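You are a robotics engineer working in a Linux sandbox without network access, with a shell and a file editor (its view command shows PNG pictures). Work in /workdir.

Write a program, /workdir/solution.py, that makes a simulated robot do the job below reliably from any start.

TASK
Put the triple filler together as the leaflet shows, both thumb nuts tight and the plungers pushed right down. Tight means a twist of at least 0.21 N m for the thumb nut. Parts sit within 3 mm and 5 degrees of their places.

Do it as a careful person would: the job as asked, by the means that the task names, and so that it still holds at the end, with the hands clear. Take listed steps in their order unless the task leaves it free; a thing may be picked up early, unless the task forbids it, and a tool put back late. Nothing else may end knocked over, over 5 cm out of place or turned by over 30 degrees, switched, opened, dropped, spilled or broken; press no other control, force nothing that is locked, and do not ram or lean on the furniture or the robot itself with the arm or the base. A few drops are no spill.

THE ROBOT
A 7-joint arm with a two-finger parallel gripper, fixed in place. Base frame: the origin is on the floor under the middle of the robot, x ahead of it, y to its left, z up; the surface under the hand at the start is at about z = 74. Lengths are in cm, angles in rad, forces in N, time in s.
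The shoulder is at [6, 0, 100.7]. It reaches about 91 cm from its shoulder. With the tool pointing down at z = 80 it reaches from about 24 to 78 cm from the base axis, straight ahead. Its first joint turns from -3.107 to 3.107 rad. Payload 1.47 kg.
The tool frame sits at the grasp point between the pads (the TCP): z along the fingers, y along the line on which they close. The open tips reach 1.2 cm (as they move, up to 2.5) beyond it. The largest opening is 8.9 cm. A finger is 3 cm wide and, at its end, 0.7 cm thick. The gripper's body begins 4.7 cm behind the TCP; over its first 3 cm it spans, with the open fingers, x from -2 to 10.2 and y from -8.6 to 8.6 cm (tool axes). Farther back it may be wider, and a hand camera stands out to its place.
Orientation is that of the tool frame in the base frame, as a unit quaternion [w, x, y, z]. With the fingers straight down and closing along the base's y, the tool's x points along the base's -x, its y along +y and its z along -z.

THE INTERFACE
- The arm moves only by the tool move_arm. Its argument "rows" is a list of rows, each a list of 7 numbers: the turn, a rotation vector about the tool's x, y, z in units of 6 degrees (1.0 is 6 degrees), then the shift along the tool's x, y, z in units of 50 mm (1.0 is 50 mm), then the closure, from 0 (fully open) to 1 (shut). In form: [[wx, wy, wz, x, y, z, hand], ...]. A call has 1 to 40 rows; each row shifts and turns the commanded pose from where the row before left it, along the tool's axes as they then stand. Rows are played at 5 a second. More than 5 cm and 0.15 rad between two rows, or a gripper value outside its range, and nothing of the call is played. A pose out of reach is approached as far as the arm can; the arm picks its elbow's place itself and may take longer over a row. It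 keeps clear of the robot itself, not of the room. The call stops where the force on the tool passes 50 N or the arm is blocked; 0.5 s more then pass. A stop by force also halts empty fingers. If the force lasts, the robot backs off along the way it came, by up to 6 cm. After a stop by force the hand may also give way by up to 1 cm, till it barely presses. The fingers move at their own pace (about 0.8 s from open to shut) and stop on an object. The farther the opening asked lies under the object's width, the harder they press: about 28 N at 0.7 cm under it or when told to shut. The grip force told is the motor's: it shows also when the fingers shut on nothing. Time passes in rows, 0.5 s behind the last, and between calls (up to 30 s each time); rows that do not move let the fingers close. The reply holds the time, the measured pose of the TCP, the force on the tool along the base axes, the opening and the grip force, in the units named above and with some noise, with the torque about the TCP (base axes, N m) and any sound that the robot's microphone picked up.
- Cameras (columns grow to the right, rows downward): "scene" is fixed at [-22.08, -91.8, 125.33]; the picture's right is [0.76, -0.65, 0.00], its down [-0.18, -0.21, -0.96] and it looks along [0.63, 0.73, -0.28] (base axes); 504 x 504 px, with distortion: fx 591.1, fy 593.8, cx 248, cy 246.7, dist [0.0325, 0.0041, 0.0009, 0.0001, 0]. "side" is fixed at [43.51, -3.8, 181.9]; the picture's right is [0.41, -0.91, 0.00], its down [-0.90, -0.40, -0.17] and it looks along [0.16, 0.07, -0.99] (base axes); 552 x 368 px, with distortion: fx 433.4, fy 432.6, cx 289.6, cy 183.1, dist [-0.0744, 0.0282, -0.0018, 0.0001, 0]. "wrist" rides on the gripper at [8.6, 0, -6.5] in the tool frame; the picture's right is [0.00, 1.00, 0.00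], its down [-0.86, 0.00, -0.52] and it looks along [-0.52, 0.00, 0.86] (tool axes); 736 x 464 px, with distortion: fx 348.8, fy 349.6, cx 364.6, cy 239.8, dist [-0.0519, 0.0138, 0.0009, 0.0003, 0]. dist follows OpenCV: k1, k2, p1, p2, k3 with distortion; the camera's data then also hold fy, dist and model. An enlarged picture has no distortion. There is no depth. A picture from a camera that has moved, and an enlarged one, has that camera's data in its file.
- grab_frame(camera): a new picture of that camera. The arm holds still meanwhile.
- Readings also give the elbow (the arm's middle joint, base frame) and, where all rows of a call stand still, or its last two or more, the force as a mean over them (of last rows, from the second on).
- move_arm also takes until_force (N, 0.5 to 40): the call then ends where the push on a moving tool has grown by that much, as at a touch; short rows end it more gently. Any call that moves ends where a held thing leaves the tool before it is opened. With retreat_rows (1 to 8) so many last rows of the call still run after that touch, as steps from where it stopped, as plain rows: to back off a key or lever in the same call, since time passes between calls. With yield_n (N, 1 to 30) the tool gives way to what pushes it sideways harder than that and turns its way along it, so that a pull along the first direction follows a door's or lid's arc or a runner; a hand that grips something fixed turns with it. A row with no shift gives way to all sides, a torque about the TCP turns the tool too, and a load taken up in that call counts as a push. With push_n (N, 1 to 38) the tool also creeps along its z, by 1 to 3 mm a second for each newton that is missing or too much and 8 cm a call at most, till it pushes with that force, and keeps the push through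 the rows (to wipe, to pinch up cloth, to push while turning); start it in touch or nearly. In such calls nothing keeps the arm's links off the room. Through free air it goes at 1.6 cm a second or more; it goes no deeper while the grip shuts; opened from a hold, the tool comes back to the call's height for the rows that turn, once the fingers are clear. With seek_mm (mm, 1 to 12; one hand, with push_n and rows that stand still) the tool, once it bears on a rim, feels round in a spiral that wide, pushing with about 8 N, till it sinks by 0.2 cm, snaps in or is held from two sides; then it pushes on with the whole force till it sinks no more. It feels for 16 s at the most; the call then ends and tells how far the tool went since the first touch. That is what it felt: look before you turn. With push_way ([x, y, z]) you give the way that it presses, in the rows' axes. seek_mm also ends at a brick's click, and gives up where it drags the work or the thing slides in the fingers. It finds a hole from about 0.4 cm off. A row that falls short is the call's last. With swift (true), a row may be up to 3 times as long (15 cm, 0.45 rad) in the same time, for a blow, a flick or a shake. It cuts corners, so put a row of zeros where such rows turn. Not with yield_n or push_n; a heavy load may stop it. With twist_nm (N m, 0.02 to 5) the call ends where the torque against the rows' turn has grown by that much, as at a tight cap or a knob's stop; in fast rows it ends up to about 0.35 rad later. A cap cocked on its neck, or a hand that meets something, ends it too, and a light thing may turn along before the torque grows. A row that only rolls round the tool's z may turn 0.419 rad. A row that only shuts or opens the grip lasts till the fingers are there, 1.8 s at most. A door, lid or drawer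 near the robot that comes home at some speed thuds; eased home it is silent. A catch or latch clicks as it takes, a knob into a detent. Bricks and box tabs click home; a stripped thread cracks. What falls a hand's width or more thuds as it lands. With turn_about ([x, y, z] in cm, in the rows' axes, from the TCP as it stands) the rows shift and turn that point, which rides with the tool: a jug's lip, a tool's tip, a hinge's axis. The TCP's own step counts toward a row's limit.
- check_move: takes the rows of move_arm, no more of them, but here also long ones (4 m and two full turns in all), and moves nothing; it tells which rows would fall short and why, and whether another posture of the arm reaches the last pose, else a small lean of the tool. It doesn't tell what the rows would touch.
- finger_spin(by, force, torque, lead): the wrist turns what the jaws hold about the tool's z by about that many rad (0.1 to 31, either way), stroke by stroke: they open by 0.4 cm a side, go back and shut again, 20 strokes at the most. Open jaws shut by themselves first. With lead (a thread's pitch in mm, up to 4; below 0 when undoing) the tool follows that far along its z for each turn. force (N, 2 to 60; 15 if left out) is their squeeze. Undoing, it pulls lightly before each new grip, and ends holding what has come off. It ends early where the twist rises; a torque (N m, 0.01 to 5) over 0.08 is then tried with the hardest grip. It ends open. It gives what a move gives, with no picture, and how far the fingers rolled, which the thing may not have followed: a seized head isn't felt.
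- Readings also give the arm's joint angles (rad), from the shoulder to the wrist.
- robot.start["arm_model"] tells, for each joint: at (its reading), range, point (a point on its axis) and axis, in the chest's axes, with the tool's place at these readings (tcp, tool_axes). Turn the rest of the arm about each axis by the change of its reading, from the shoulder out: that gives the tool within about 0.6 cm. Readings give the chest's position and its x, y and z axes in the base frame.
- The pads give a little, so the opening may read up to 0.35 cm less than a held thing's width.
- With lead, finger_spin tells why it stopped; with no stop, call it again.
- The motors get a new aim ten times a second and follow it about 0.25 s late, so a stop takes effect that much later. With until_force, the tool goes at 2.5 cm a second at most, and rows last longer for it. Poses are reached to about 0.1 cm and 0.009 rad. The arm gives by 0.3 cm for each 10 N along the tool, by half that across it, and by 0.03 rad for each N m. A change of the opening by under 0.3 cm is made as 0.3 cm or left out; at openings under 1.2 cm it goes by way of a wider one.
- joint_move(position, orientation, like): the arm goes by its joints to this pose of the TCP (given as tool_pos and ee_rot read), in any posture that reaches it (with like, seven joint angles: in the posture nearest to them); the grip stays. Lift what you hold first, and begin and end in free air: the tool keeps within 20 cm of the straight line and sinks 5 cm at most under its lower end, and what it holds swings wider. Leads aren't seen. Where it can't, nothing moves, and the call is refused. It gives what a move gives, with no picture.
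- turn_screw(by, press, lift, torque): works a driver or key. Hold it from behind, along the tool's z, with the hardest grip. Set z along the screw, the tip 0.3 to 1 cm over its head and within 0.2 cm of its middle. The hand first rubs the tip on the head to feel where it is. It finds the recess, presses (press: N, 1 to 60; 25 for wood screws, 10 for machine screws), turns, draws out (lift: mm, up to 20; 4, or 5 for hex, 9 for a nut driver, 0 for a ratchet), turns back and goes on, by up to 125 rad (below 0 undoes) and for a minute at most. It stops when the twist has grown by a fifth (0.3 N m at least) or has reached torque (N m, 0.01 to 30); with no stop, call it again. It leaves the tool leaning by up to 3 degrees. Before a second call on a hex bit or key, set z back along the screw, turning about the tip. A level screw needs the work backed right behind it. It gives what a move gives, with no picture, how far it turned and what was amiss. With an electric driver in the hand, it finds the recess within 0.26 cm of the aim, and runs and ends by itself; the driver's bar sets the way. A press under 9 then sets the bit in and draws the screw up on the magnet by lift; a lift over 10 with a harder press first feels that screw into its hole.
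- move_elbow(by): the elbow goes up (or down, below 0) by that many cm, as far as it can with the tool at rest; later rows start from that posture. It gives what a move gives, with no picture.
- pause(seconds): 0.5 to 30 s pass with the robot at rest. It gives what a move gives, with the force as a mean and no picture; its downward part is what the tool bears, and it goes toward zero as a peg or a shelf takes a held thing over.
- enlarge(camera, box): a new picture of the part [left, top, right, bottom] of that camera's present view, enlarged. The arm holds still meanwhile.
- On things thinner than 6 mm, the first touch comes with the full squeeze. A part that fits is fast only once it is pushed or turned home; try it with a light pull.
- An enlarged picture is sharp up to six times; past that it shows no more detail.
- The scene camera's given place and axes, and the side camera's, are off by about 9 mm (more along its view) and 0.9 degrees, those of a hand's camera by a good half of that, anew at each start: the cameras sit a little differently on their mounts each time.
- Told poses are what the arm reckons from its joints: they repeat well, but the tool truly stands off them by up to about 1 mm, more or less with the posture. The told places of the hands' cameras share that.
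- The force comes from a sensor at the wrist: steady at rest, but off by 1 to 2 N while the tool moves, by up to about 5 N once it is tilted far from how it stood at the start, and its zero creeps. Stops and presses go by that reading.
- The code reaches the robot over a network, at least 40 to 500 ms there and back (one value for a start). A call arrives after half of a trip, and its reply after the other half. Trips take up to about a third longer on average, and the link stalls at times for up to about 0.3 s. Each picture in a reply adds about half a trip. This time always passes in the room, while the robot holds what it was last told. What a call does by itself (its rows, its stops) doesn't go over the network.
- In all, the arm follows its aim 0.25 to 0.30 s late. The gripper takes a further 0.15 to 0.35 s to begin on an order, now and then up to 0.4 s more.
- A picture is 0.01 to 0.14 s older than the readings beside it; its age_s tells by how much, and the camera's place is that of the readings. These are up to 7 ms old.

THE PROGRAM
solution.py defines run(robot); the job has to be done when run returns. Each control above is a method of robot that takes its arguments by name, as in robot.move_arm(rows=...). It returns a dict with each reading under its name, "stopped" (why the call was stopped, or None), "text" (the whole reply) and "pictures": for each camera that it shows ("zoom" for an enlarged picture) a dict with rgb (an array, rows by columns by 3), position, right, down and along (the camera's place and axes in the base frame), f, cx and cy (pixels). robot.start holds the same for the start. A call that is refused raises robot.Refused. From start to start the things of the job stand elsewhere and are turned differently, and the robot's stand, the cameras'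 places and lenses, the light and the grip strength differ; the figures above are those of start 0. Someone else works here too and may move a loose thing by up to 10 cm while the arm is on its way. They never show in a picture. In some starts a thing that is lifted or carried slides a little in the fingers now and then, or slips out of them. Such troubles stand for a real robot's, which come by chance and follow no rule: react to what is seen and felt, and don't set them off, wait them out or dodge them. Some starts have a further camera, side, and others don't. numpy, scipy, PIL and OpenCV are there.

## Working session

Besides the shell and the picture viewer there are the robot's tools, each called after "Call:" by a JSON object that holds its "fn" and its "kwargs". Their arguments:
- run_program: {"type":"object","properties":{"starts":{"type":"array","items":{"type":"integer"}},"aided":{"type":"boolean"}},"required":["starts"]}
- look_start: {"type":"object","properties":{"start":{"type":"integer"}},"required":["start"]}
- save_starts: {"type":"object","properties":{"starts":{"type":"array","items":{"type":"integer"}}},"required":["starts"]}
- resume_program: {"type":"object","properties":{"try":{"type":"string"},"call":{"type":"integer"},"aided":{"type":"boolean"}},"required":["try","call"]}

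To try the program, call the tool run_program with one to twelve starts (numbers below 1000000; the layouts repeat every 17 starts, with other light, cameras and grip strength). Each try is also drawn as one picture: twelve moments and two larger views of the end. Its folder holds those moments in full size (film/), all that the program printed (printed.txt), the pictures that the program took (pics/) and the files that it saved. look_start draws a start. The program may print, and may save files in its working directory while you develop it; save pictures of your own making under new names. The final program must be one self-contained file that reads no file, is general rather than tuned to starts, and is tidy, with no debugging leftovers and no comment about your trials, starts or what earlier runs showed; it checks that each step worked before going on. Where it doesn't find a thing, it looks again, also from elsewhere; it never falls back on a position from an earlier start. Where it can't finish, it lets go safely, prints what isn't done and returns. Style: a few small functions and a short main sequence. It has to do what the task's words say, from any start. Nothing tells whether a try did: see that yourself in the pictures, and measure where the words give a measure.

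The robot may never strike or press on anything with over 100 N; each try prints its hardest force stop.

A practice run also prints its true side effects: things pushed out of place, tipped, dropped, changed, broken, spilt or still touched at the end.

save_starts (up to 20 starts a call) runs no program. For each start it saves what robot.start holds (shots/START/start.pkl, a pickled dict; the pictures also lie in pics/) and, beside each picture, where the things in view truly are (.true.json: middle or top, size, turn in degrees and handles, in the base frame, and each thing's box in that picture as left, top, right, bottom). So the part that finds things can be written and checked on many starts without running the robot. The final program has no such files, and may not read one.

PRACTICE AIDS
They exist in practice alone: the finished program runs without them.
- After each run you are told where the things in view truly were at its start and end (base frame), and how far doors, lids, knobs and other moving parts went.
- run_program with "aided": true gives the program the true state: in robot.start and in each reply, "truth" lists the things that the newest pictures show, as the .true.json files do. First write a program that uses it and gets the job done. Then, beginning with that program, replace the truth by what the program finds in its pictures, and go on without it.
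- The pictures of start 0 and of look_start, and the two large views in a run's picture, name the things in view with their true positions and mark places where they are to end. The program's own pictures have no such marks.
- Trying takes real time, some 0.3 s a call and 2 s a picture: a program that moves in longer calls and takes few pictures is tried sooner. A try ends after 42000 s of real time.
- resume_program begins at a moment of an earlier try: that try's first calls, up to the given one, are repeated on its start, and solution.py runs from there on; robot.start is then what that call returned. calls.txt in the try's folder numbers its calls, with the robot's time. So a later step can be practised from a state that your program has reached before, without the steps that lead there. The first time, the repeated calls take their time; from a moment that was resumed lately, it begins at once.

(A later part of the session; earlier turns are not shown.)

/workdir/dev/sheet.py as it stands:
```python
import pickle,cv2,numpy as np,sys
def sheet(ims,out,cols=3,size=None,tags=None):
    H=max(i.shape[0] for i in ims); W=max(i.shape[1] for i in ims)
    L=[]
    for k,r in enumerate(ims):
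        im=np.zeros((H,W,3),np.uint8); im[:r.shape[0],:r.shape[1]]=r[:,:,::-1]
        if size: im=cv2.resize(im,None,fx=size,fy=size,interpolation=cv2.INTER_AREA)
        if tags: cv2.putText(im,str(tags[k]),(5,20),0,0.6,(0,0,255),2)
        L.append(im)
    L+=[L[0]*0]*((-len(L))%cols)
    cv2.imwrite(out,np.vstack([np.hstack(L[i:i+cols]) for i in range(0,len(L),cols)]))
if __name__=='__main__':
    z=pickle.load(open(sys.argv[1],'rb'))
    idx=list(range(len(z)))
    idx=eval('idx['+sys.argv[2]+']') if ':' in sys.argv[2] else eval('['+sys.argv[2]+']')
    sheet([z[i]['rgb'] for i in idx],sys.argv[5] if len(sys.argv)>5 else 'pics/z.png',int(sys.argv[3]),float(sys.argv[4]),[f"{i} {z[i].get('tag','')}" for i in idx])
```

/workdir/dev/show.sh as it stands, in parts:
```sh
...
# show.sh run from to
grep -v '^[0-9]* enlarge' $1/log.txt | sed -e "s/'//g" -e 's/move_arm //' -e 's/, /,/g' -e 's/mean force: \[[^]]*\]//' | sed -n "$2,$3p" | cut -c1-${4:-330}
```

View /workdir/pics/z.png

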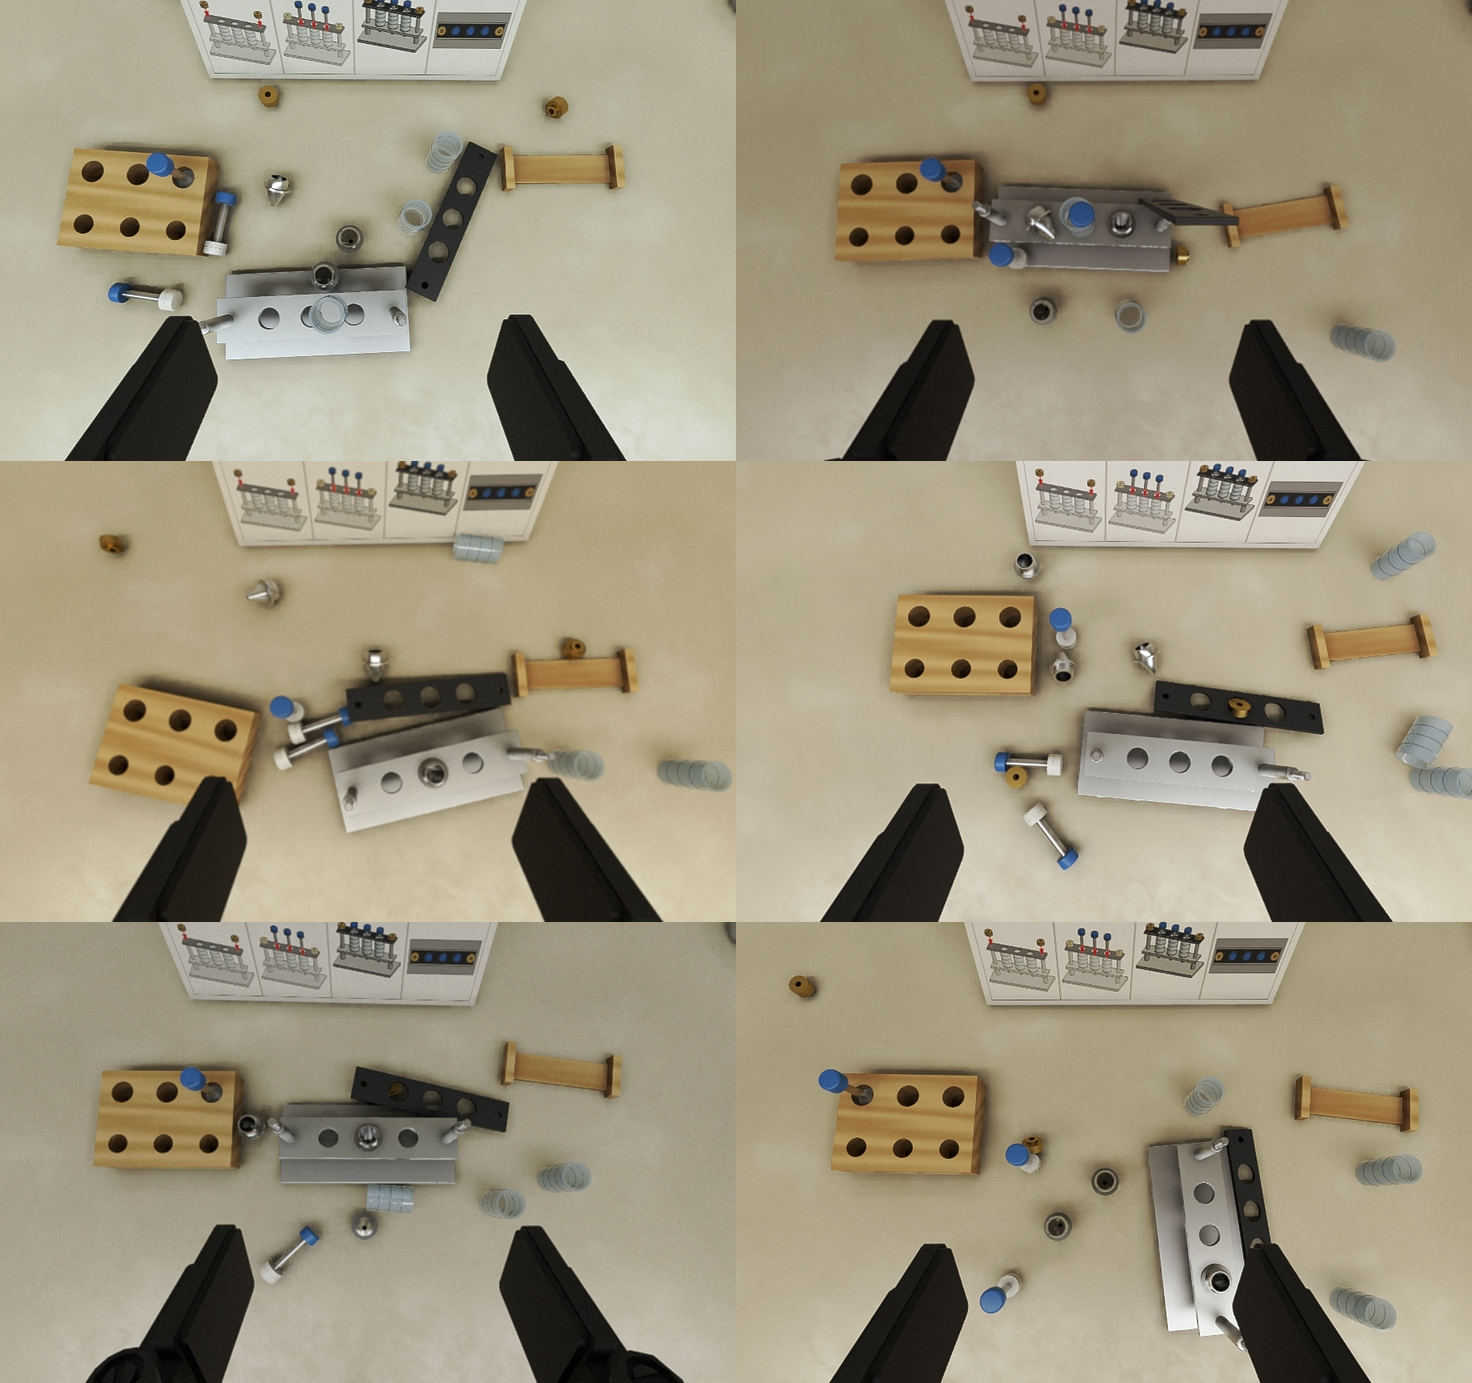

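```bash
cd /workdir && for s in 25 28; do grep -B4 EXC runs/010_start$s/log.txt | grep -v enlarge| sed -e "s/'//g" -e 's/move_arm //' -e 's/, /,/g' -e 's/mean force: \[[^]]*\]//' | cut -c1-170; done; echo; sed -n '28,44p;72,76p;81,86p' runs/010_start32/log.txt | grep -v enlarge| sed -e "s/'//g" -e 's/move_arm //' -e 's/, /,/g' -e 's/mean force: \[[^]]*\]//' | cut -c1-170
```

```text
23 {rows: 1} t42.2 p[64.68,0.33,78.27] F[0.1,0.2,0.1] T[-0.04,0.02,-0.01] w3.52 g27.8 
25 {rows: 4} t44.3 p[64.64,0.33,81.27] F[0.1,-0.1,-0.8] T[0.01,0.02,-0.01] w3.52 g28.0 
26 {rows: 4} t46.0 p[60.48,-3.4,86.79] F[0.0,-0.4,0.2] T[0.05,0.02,0.0] w0.0 g22.6 stopped in row 4: the held thing left the tool; the commanded pose is now the measured 
# EXC Setback(stopped in row 4: the held thing left the tool; the commanded pose is now the measured one)
--
42 {rows: 1} t77.4 p[55.35,-29.02,78.97] F[0.0,-0.1,0.1] T[0.01,0.01,-0.01] w3.55 g27.9 
44 {rows: 4} t79.5 p[55.39,-28.99,82.06] F[0.1,-0.3,-0.8] T[0.04,0.01,-0.01] w3.55 g27.9 
45 {rows: 9} t81.2 p[55.29,-28.9,91.46] F[-0.5,-0.1,-0.9] T[0.03,-0.08,-0.01] w0.0 g22.7 stopped in row 4: the held thing left the tool; the commanded pose is now the mea
# EXC Setback(stopped in row 4: the held thing left the tool; the commanded pose is now the measured one)
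34 {rows: 1} t64.2 p[42.28,11.77,77.99] F[0.3,-0.3,0.1] T[-0.01,0.01,-0.01] w3.56 g27.8 
36 {rows: 4} t66.2 p[42.31,11.78,81.05] F[0.1,-0.2,-0.6] T[0.03,0.01,0.0] w3.56 g27.6 
37 {rows: 8} t68.9 p[52.98,3.37,86.76] F[0.0,-0.1,-0.1] T[0.0,0.01,0.0] w0.0 g18.9 stopped in row 8: the held thing left the tool; the commanded pose is now the measured 
# EXC Setback(stopped in row 8: the held thing left the tool; the commanded pose is now the measured one)

28 {rows: 1} t41.6 p[53.47,5.35,86.76] F[0.1,-0.1,0.6] T[0.01,0.0,-0.01] w6.99 g0.1 
29 {rows: 3} t42.8 p[53.45,5.4,94.98] F[0.1,-0.2,-0.1] T[0.02,0.02,-0.01] w6.99 g0.0 
30 {rows: 1} t44.3 p[53.46,5.4,95.05] F[0.1,-0.2,0.0] T[0.02,0.02,-0.01] w5.13 g0.1 
31 {rows: 14} t47.7 p[77.27,2.21,82.17] F[0.4,-0.2,0.7] T[0.01,0.07,0.0] w5.13 g0.0 
32 {rows: 8,until_force: 8} t49.9 p[77.3,2.23,78.49] F[0.6,0.3,0.4] T[-0.05,0.08,-0.01] w5.13 g0.0 
33 {rows: 1} t51.8 p[77.27,2.23,78.43] F[0.4,0.3,0.4] T[-0.04,0.05,-0.01] w3.57 g27.9 
35 {rows: 4} t53.3 p[77.26,2.22,81.44] F[0.5,0.1,0.2] T[-0.02,0.07,-0.01] w3.57 g27.8 
36 {rows: 14} t56.7 p[49.22,-11.51,88.85] F[0.4,0.1,0.0] T[-0.03,0.06,-0.01] w3.57 g26.7 
38 {rows: 1} t58.2 p[49.21,-11.51,88.84] F[0.1,0.3,0.4] T[-0.05,0.01,-0.02] w6.99 g0.1 
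39 {rows: 3} t59.3 p[49.2,-11.53,95.06] F[0.6,0.2,0.1] T[-0.04,0.09,0.0] w6.99 g0.0 
40 {rows: 1} t60.9 p[49.21,-11.52,95.04] F[0.7,0.2,0.4] T[-0.03,0.11,0.0] w5.13 g0.1 
41 {rows: 15} t64.6 p[76.4,-14.9,83.93] F[0.2,0.6,-0.5] T[-0.11,0.03,-0.02] w5.09 g0.0 
42 {rows: 10,until_force: 8} t67.2 p[76.44,-14.95,79.07] F[0.3,-0.1,0.4] T[0.01,0.06,0.01] w5.13 g0.0 
43 {rows: 1} t68.6 p[76.44,-14.94,79.08] F[0.3,0.1,0.4] T[-0.03,0.06,0.0] w3.61 g28.2 
72 {rows: 17} t109.5 p[71.09,31.61,87.27] F[0.7,0.2,-0.3] T[-0.04,0.1,-0.01] w4.1 g0.0 
73 {rows: 8,until_force: 8} t111.7 p[71.12,31.63,83.78] F[0.1,0.3,0.4] T[-0.05,0.03,-0.01] w4.1 g0.1 
74 {rows: 1} t113.1 p[71.08,31.62,83.86] F[0.3,0.9,1.0] T[-0.1,0.02,-0.02] w2.55 g27.7 
76 {rows: 4} t114.8 p[71.09,31.58,86.82] F[0.5,0.3,0.3] T[-0.05,0.07,0.0] w0.0 g14.5 stopped in row 4: the held thing left the tool; the commanded pose is now the measure
80 {rows: 15} t122.8 p[46.0,11.68,86.57] F[0.1,-0.2,0.4] T[0.02,0.03,0.01] w4.1 g0.1 
81 {rows: 8,until_force: 8} t125.0 p[46.03,11.7,83.05] F[0.1,0.1,0.3] T[-0.04,0.02,0.0] w4.1 g0.1 
82 {rows: 1} t126.4 p[46.03,11.7,83.05] F[0.2,0.4,0.3] T[-0.04,0.04,0.0] w2.55 g28.3 
84 {rows: 4} t127.9 p[45.95,11.69,86.04] F[0.5,-0.1,0.0] T[0.01,0.09,0.0] w2.55 g0.3 
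85 {rows: 5} t128.6 p[45.95,11.74,87.99] F[-0.1,0.4,0.4] T[-0.08,-0.01,0.0] w0.0 g15.8 stopped in row 1: the held thing left the tool; the commanded pose is now the measu
```

```bash
cd /workdir && python3 dev/sheet.py runs/008_start1/log.pkl 28,30,31,32,33,35,38,41,43,46,57,64 4 0.52
```

```text
(no output)
```

View /workdir/pics/z.png

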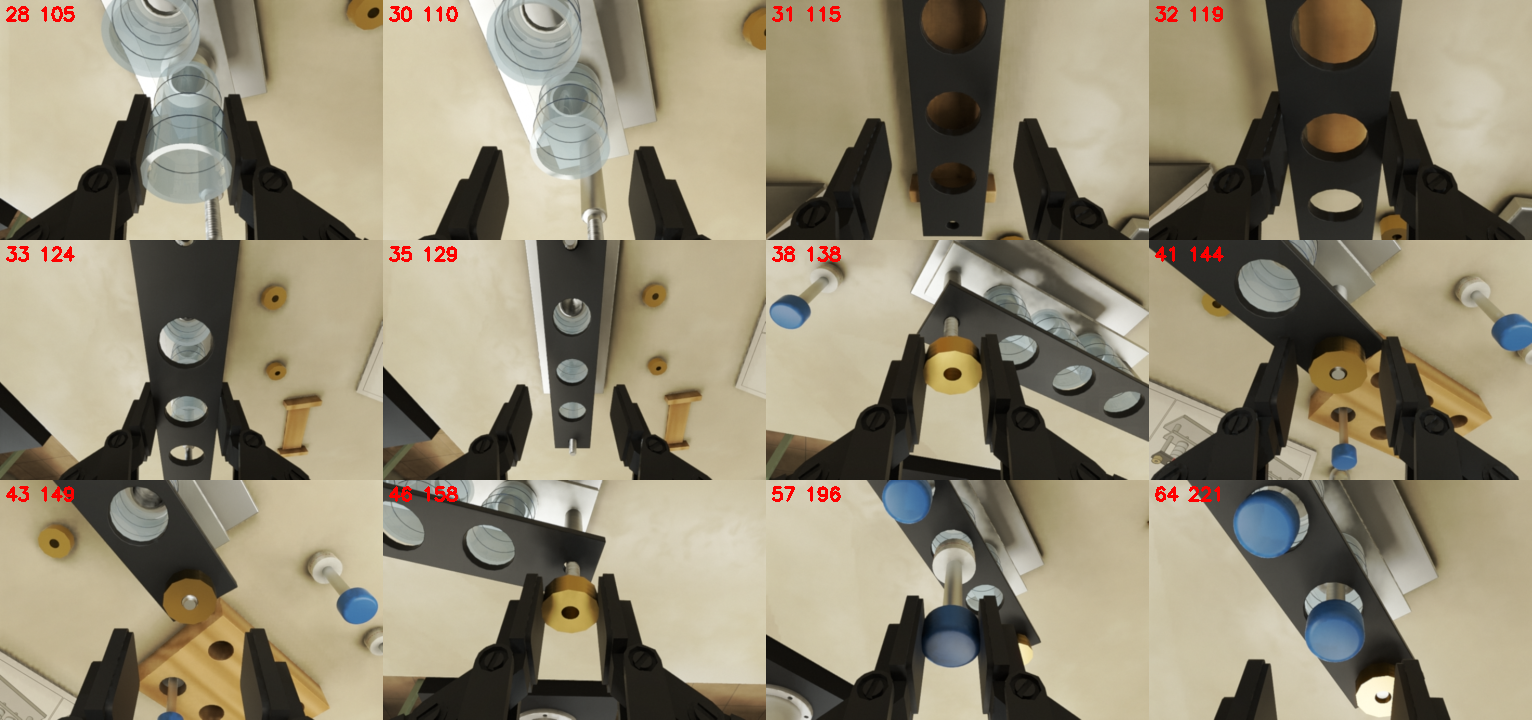

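```bash
cd /workdir && ls -la . src dev runs && cat src/a_shapes.py
```

```text
.:
total 64
drwxr-xr-x  8 agent agent  4096 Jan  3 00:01 .
drwxr-xr-x 22 root  root   4096 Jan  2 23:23 ..
drwxr-xr-x  2 agent agent  4096 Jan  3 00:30 dev
drwxr-xr-x  2 agent agent  4096 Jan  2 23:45 pics
drwxr-xr-x 31 agent agent  4096 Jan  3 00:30 runs
drwxr-xr-x 19 agent agent  4096 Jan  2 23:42 shots
-rw-r--r--  1 agent agent 30262 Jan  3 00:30 solution.py
drwxr-xr-x  2 agent agent  4096 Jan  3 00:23 src
drwxr-xr-x  3 agent agent  4096 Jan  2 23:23 start0

dev:
total 144
drwxr-xr-x 2 agent agent 4096 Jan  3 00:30 .
drwxr-xr-x 8 agent agent 4096 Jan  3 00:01 ..
-rw-r--r-- 1 agent agent 2975 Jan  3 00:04 aided1.py
-rw-r--r-- 1 agent agent 1346 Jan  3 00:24 aided2.py
-rw-r--r-- 1 agent agent 2409 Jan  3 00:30 aided3.py
-rw-r--r-- 1 agent agent 4655 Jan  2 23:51 base0.py
-rw-r--r-- 1 agent agent 2579 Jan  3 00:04 harness.py
-rw-r--r-- 1 agent agent 1192 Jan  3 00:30 lib.py
-rw-r--r-- 1 agent agent  176 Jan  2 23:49 m6.npy
-rw-r--r-- 1 agent agent  384 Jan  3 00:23 mount0.npy
-rw-r--r-- 1 agent agent  384 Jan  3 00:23 mount1.npy
-rw-r--r-- 1 agent agent  384 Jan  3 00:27 mount10.npy
-rw-r--r-- 1 agent agent  384 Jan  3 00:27 mount12.npy
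-rw-r--r-- 1 agent agent  384 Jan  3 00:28 mount13.npy
-rw-r--r-- 1 agent agent  384 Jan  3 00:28 mount14.npy
-rw-r--r-- 1 agent agent  384 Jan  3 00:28 mount16.npy
-rw-r--r-- 1 agent agent  384 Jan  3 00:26 mount2.npy
-rw-r--r-- 1 agent agent  384 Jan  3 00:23 mount3.npy
-rw-r--r-- 1 agent agent  384 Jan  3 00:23 mount4.npy
-rw-r--r-- 1 agent agent  384 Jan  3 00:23 mount5.npy
-rw-r--r-- 1 agent agent  384 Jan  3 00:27 mount6.npy
-rw-r--r-- 1 agent agent  384 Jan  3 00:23 mount7.npy
-rw-r--r-- 1 agent agent  384 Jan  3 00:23 mount8.npy
-rw-r--r-- 1 agent agent  384 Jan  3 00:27 mount9.npy
-rw-r--r-- 1 agent agent 1114 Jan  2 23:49 ortho.py
-rw-r--r-- 1 agent agent 1716 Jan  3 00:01 plantest.py
-rw-r--r-- 1 agent agent  915 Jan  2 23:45 sheet.py
-rwxr-xr-x 1 agent agent  191 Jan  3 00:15 show.sh
-rw-r--r-- 1 agent agent 2121 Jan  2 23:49 siftcal.py
-rw-r--r-- 1 agent agent 1101 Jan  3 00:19 t1.py
-rw-r--r-- 1 agent agent 1870 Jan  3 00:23 t2.py
-rw-r--r-- 1 agent agent  305 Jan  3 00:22 t3.py
-rw-r--r-- 1 agent agent 1066 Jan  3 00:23 t4.py
-rw-r--r-- 1 agent agent  833 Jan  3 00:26 t5.py
-rw-r--r-- 1 agent agent 1090 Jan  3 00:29 t6.py

runs:
total 124
drwxr-xr-x 31 agent agent 4096 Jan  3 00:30 .
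drwxr-xr-x  8 agent agent 4096 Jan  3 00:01 ..
drwxr-xr-x  4 agent agent 4096 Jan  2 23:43 002_start6
drwxr-xr-x  4 agent agent 4096 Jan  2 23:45 003_start6
drwxr-xr-x  4 agent agent 4096 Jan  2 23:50 004_start15
drwxr-xr-x  4 agent agent 4096 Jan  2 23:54 005_start15
drwxr-xr-x  4 agent agent 4096 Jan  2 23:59 006_start0
drwxr-xr-x  4 agent agent 4096 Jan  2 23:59 006_start1
drwxr-xr-x  4 agent agent 4096 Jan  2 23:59 006_start2
drwxr-xr-x  4 agent agent 4096 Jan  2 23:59 006_start3
drwxr-xr-x  4 agent agent 4096 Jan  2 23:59 006_start4
drwxr-xr-x  4 agent agent 4096 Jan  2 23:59 006_start5
drwxr-xr-x  4 agent agent 4096 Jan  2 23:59 006_start6
drwxr-xr-x  4 agent agent 4096 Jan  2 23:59 006_start7
drwxr-xr-x  4 agent agent 4096 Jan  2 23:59 006_start8
drwxr-xr-x  4 agent agent 4096 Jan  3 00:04 007_start1
drwxr-xr-x  4 agent agent 4096 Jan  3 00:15 008_start1
drwxr-xr-x  4 agent agent 4096 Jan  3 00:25 009_start10
drwxr-xr-x  4 agent agent 4096 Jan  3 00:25 009_start12
drwxr-xr-x  4 agent agent 4096 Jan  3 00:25 009_start13
drwxr-xr-x  4 agent agent 4096 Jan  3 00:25 009_start14
drwxr-xr-x  4 agent agent 4096 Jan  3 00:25 009_start16
drwxr-xr-x  4 agent agent 4096 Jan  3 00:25 009_start2
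drwxr-xr-x  4 agent agent 4096 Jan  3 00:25 009_start6
drwxr-xr-x  4 agent agent 4096 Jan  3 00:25 009_start9
drwxr-xr-x  4 agent agent 4096 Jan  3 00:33 010_start17
drwxr-xr-x  4 agent agent 4096 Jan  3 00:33 010_start20
drwxr-xr-x  4 agent agent 4096 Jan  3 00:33 010_start22
drwxr-xr-x  4 agent agent 4096 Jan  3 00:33 010_start25
drwxr-xr-x  4 agent agent 4096 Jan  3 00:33 010_start28
drwxr-xr-x  4 agent agent 4096 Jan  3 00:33 010_start32

src:
total 52
drwxr-xr-x 2 agent agent  4096 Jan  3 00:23 .
drwxr-xr-x 8 agent agent  4096 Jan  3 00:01 ..
-rw-r--r-- 1 agent agent 10566 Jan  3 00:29 a_shapes.py
-rw-r--r-- 1 agent agent  8319 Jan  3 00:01 b_arm.py
-rw-r--r-- 1 agent agent 11210 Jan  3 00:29 c_vision.py
-rw-r--r-- 1 agent agent  6389 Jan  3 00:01 d_plan.py
"""Assembles the triple filler: nozzles, barrels, clamp plate, thumb nuts, plungers.

Things are found by matching the outlines of their shapes to pictures of the wrist camera.
Lengths are in cm, angles in degrees (joints in rad), and poses are 4 x 4 matrices.
"""
from dataclasses import dataclass
from functools import cached_property, lru_cache
from itertools import product

import cv2
import numpy as np
from numpy.linalg import inv, norm
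from scipy.ndimage import map_coordinates
from scipy.spatial.transform import Rotation

UP = np.array([0.0, 0.0, 1.0])
TABLE = 74.0


class Setback(Exception):
    """A step went wrong and may be tried again."""


# ---------------------------------------------------------------- poses

def pose_of(place=(0, 0, 0), turn=(0, 0, 0)):
    pose = np.eye(4)
    pose[:3, :3] = cv2.Rodrigues(np.radians(np.asarray(turn, float)))[0]
    pose[:3, 3] = place
    return pose


def shift(x=0.0, y=0.0, z=0.0):
    return pose_of(place=(x, y, z))


def turn(x=0.0, y=0.0, z=0.0):
    return pose_of(turn=(x, y, z))


def turn_of(pose):
    return Rotation.from_matrix(pose[:3, :3]).as_rotvec(degrees=True)


def apply(pose, points):
    return np.asarray(points) @ pose[:3, :3].T + pose[:3, 3]


def unit(vectors):
    return vectors / (norm(vectors, axis=-1, keepdims=True) + 1e-9)


def angle(a, b):
    return np.degrees(np.arccos(np.clip(a @ b, -1, 1)))


def wrap(degrees):
    return (degrees + 180) % 360 - 180


def spaced(start, end, gap):
    return np.linspace(start, end, int(np.ceil(norm(np.subtract(end, start)) / gap)) + 1)


# ---------------------------------------------------------------- shapes

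def circle(radius, gap):
    """Outward and tangent directions round a level circle, about gap apart."""
    a = np.linspace(0, 2 * np.pi, max(10, int(2 * np.pi * radius / gap)), endpoint=False)
    return np.c_[np.cos(a), np.sin(a), 0 * a], np.c_[-np.sin(a), np.cos(a), 0 * a]


def straight(start, end, gap):
    """A straight edge. Edges are rows of point, tangent, and 1 for a thin dark line or else 0."""
    points = spaced(start, end, gap)
    points = (points[1:] + points[:-1]) / 2
    return np.c_[points, np.tile([*unit(np.subtract(end, start)), 0], (len(points), 1))]


class Round:
    """A turned piece; its profile of (radius, height) runs anticlockwise round the material."""

    def __init__(self, profile, x=0.0, rings=(), clear=False):
        self.profile, self.at = np.array(profile, float), np.array([x, 0, 0.0])
        self.rings, self.clear = rings, clear
        self.sides = list(zip(self.profile, np.roll(self.profile, -1, axis=0)))
        self.normals = unit(np.array([(b[1] - a[1], a[0] - b[0]) for a, b in self.sides]))
        section = cv2.fillPoly(np.zeros((800, 110), np.uint8), [np.int32(self.profile * 50 + (0, 5))], 1)
        self.section = cv2.erode(section, np.ones((5, 5))) > 0

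    def hides(self, points):
        local = points - self.at
        column = np.minimum(np.hypot(local[..., 0], local[..., 1]) * 50, 109).astype(int)
        row = np.clip(local[..., 2] * 50 + 5, 0, 799).astype(int)
        return self.section[row, column] & (not self.clear)

    def surface(self, gap):
        return np.vstack([self.at + r * circle(r, gap)[0] + z * UP
                          for a, b in self.sides for r, z in spaced(a, b, gap)[1:]])

    def edges(self, eye, gap):
        eye = eye - self.at
        found = [*self.rims(eye, gap), *self.flanks(eye, gap)]
        for r, z in self.rings:
            outward, tangent = circle(r, gap)
            found.append(np.c_[r * outward + z * UP, tangent, np.ones(len(tangent))])
        return np.vstack(found) + [*self.at, 0, 0, 0, 0]

    def rims(self, eye, gap):
        """Sharp outer corners all round, and blunt ones where they form the outline."""
        for (r, z), before, after in zip(self.profile, np.roll(self.normals, 1, axis=0), self.normals):
            if r > 0 and before[0] * after[1] > before[1] * after[0]:
                outward, tangent = circle(r, gap)
                sight = np.c_[outward @ eye - r, np.full(len(outward), eye[2] - z)]
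                shows = ((sight @ before) * (sight @ after) < 0) | (before @ after < 0.5)
                yield np.c_[r * outward + z * UP, tangent, np.zeros(len(tangent))][shows]

    def flanks(self, eye, gap):
        """The lines along which the view grazes the sides."""
        for (a, b), normal in zip(self.sides, self.normals):
            if normal[0] > 0.5 and b[1] - a[1] > 0.25:
                cosine = (a[0] - normal[1] / normal[0] * (eye[2] - a[1])) / (norm(eye[:2]) + 1e-6)
                for side in (-1, 1) if abs(cosine) < 1 else ():
                    bearing = np.arctan2(eye[1], eye[0]) + side * np.arccos(cosine)
                    outward = np.array([np.cos(bearing), np.sin(bearing), 0])
                    seen_gap = gap * norm(eye) / norm(eye[:2])
                    yield straight(a[0] * outward + a[1] * UP, b[0] * outward + b[1] * UP, seen_gap)


class Block:
    """A box with upright holes of (x, y, radius)."""

    def __init__(self, length, width, bottom, top, holes=(), x=0.0):
        self.low = np.array([x - length / 2, -width / 2, bottom])
        self.high = np.array([x + length / 2, width / 2, top])
        self.holes = holes

    def undrilled(self, points):
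        solid = np.ones(points.shape[:-1], bool)
        for x, y, radius in self.holes:
            solid &= np.hypot(points[..., 0] - x, points[..., 1] - y) > radius + 0.04
        return solid

    def hides(self, points):
        within = ((points > self.low + 0.04) & (points < self.high - 0.04)).all(axis=-1)
        within[within] = self.undrilled(points[within])
        return within

    def surface(self, gap):
        grid = np.array(list(product(*(spaced(a, b, gap) for a, b in zip(self.low, self.high)))))
        return grid[((grid == self.low) | (grid == self.high)).any(axis=1) & self.undrilled(grid)]

    def edges(self, eye, gap):
        corners = np.array(list(product(*zip(self.low, self.high))))
        found = [straight(corners[i], corners[i | bit], gap) for i in range(8) for bit in (1, 2, 4) if not i & bit]
        for (x, y, radius), z in product(self.holes, (self.low[2], self.high[2])):
            outward, tangent = circle(radius, gap / 2)
            found.append(np.c_[radius * outward + (x, y, z), tangent, np.zeros(len(tangent))])
        return np.vstack(found)


@dataclass(eq=False)
class Kind:
    """A kind of thing. Its origin is the middle of its foot as it stands the right way up."""
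    name: str
    pieces: list
    rests: tuple = (0,)         # leans at which it can lie on a level top
    grips: tuple = ()           # (height, width) where the pads may hold it, the best first
    reversible: bool = False    # both ends are alike
    max_lean: float = 0         # of the hand while it puts the part in

    @cached_property
    def is_round(self):
        return isinstance(self.pieces[0], Round)

    @cached_property
    def surface(self):
        return np.vstack([piece.surface(0.45) for piece in self.pieces])

    @cached_property
    def height(self):
        return self.surface[:, 2].max()

    @cached_property
    def radius(self):
        return norm(self.surface - self.height / 2 * UP, axis=1).max()

    def hides(self, points, eye):
        """Which points (own frame) the material hides from the eye."""
        rays = unit(eye - points)
        nearest = ((self.height / 2 * UP - points) * rays).sum(axis=1, keepdims=True)
        steps = np.maximum(nearest - self.radius, 0.15) + np.arange(0, min(2 * self.radius, 22), 0.25)
        samples = points[:, None] + rays[:, None] * np.minimum(steps, norm(eye - points, axis=1)[:, None])[..., None]
        return np.any([piece.hides(samples).any(axis=1) for piece in self.pieces], axis=0)

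    @lru_cache(4096)
    def outline(self, eye, gap):
        """The edges that show from the eye, all in its own frame."""
        eye = np.array(eye)
        edges = np.vstack([piece.edges(eye, gap) for piece in self.pieces])
        return edges[~self.hides(edges[:, :3], eye)]


HOLES, POSTS = (-5.0, 0.0, 5.0), (-9.85, 9.85)
BASE_TOP, SHELF_TOP, STUD_TOP = 1.2, 5.6, 14.1
POST = [(0, 1.2), (.85, 1.2), (.85, 5), (.7, 5), (.7, 11.8), (.4, 11.8), (.4, 13.6), (.34, STUD_TOP), (0, STUD_TOP)]

STAND = Kind('stand', [Block(24, 11, 0, BASE_TOP), Block(22.4, 5.2, 4.8, SHELF_TOP, [(x, 0, 1.27) for x in HOLES]),
                       *(Round(POST, x) for x in POSTS)])
RACK = Kind('rack', [Block(18, 13, 0, 3.4, [(x, y, 1.36) for x in (-6, 0, 6) for y in (-3.5, 3.5)])])
PLATE_REST = Kind('plate rest', [Block(14, 3, 0, .4), *(Block(1.2, 6, 0, 1.6, x=x) for x in (-7.5, 7.5))])
LEAFLET = Kind('leaflet', [Block(.2, 42, 0, 30)], rests=(28,))
NOZZLE = Kind('nozzle', [Round([(.29, 0), (.4, 0), (1.2, 2.2), (1.2, 2.6), (1.8, 2.6), (1.8, 2.9), (1.35, 2.9),
                                (1.35, 3.8), (1.18, 4.1), (1.03, 4.1), (1.03, 2.2)])],
              rests=(0, 62, 117, 180), grips=((2.75, 3.6),), max_lean=50)
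BARREL = Kind('barrel', [Round([(1.4, 0), (1.8, 0), (1.8, 6), (1.4, 6)], clear=True,
                               rings=[(1.81, z) for z in (1.5, 3, 4.5)])],
              rests=(0, 90), grips=((3.6, 3.6),), reversible=True, max_lean=50)
PLATE = Kind('clamp plate', [Block(22.4, 4.4, 0, .6, [(x, 0, 1.45) for x in HOLES] + [(x, 0, .47) for x in POSTS])],
             grips=((0.1, 4.4), (1.15, 4.4)), reversible=True, max_lean=40)
NUT = Kind('thumb nut', [Round([(.43, 0), (1.05, 0), (1.05, .4), (1.37, .4), (1.37, 1.5), (.43, 1.5)])],
           rests=(0, 90, 180), grips=((1.35, 2.75), (.75, 2.75)))
PLUNGER = Kind('plunger', [Round([(0, 0), (1.15, 0), (1.35, .3), (1.35, 1.4), (.5, 1.4), (.5, 7), (1.15, 7), (1.3, 7.15),
                                  (1.3, 8.2), (1.24, 8.34), (1.1, 8.4), (0, 8.4)])],
               rests=(0, 90, 180), grips=((7.6, 2.6), (.7, 2.7)), max_lean=20)


@dataclass(eq=False)
class Thing:
    kind: Kind
    pose: np.ndarray

    @property
    def middle(self):
        return apply(self.pose, self.kind.height / 2 * UP)

    @property
    def surface(self):
        return apply(self.pose, self.kind.surface)

    @property
    def lean(self):
        return angle(self.pose[:3, 2], UP)


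def resting(kind, x, y, z, heading=0.0, lean=0.0):
    """A thing that lies on a level top at height z, with its middle over x, y."""
    pose = turn(z=heading) @ turn(y=lean) @ shift(z=-kind.height / 2)
    return Thing(kind, shift(x, y, z - (kind.surface @ pose[2, :3]).min() - pose[2, 3]) @ pose)
```

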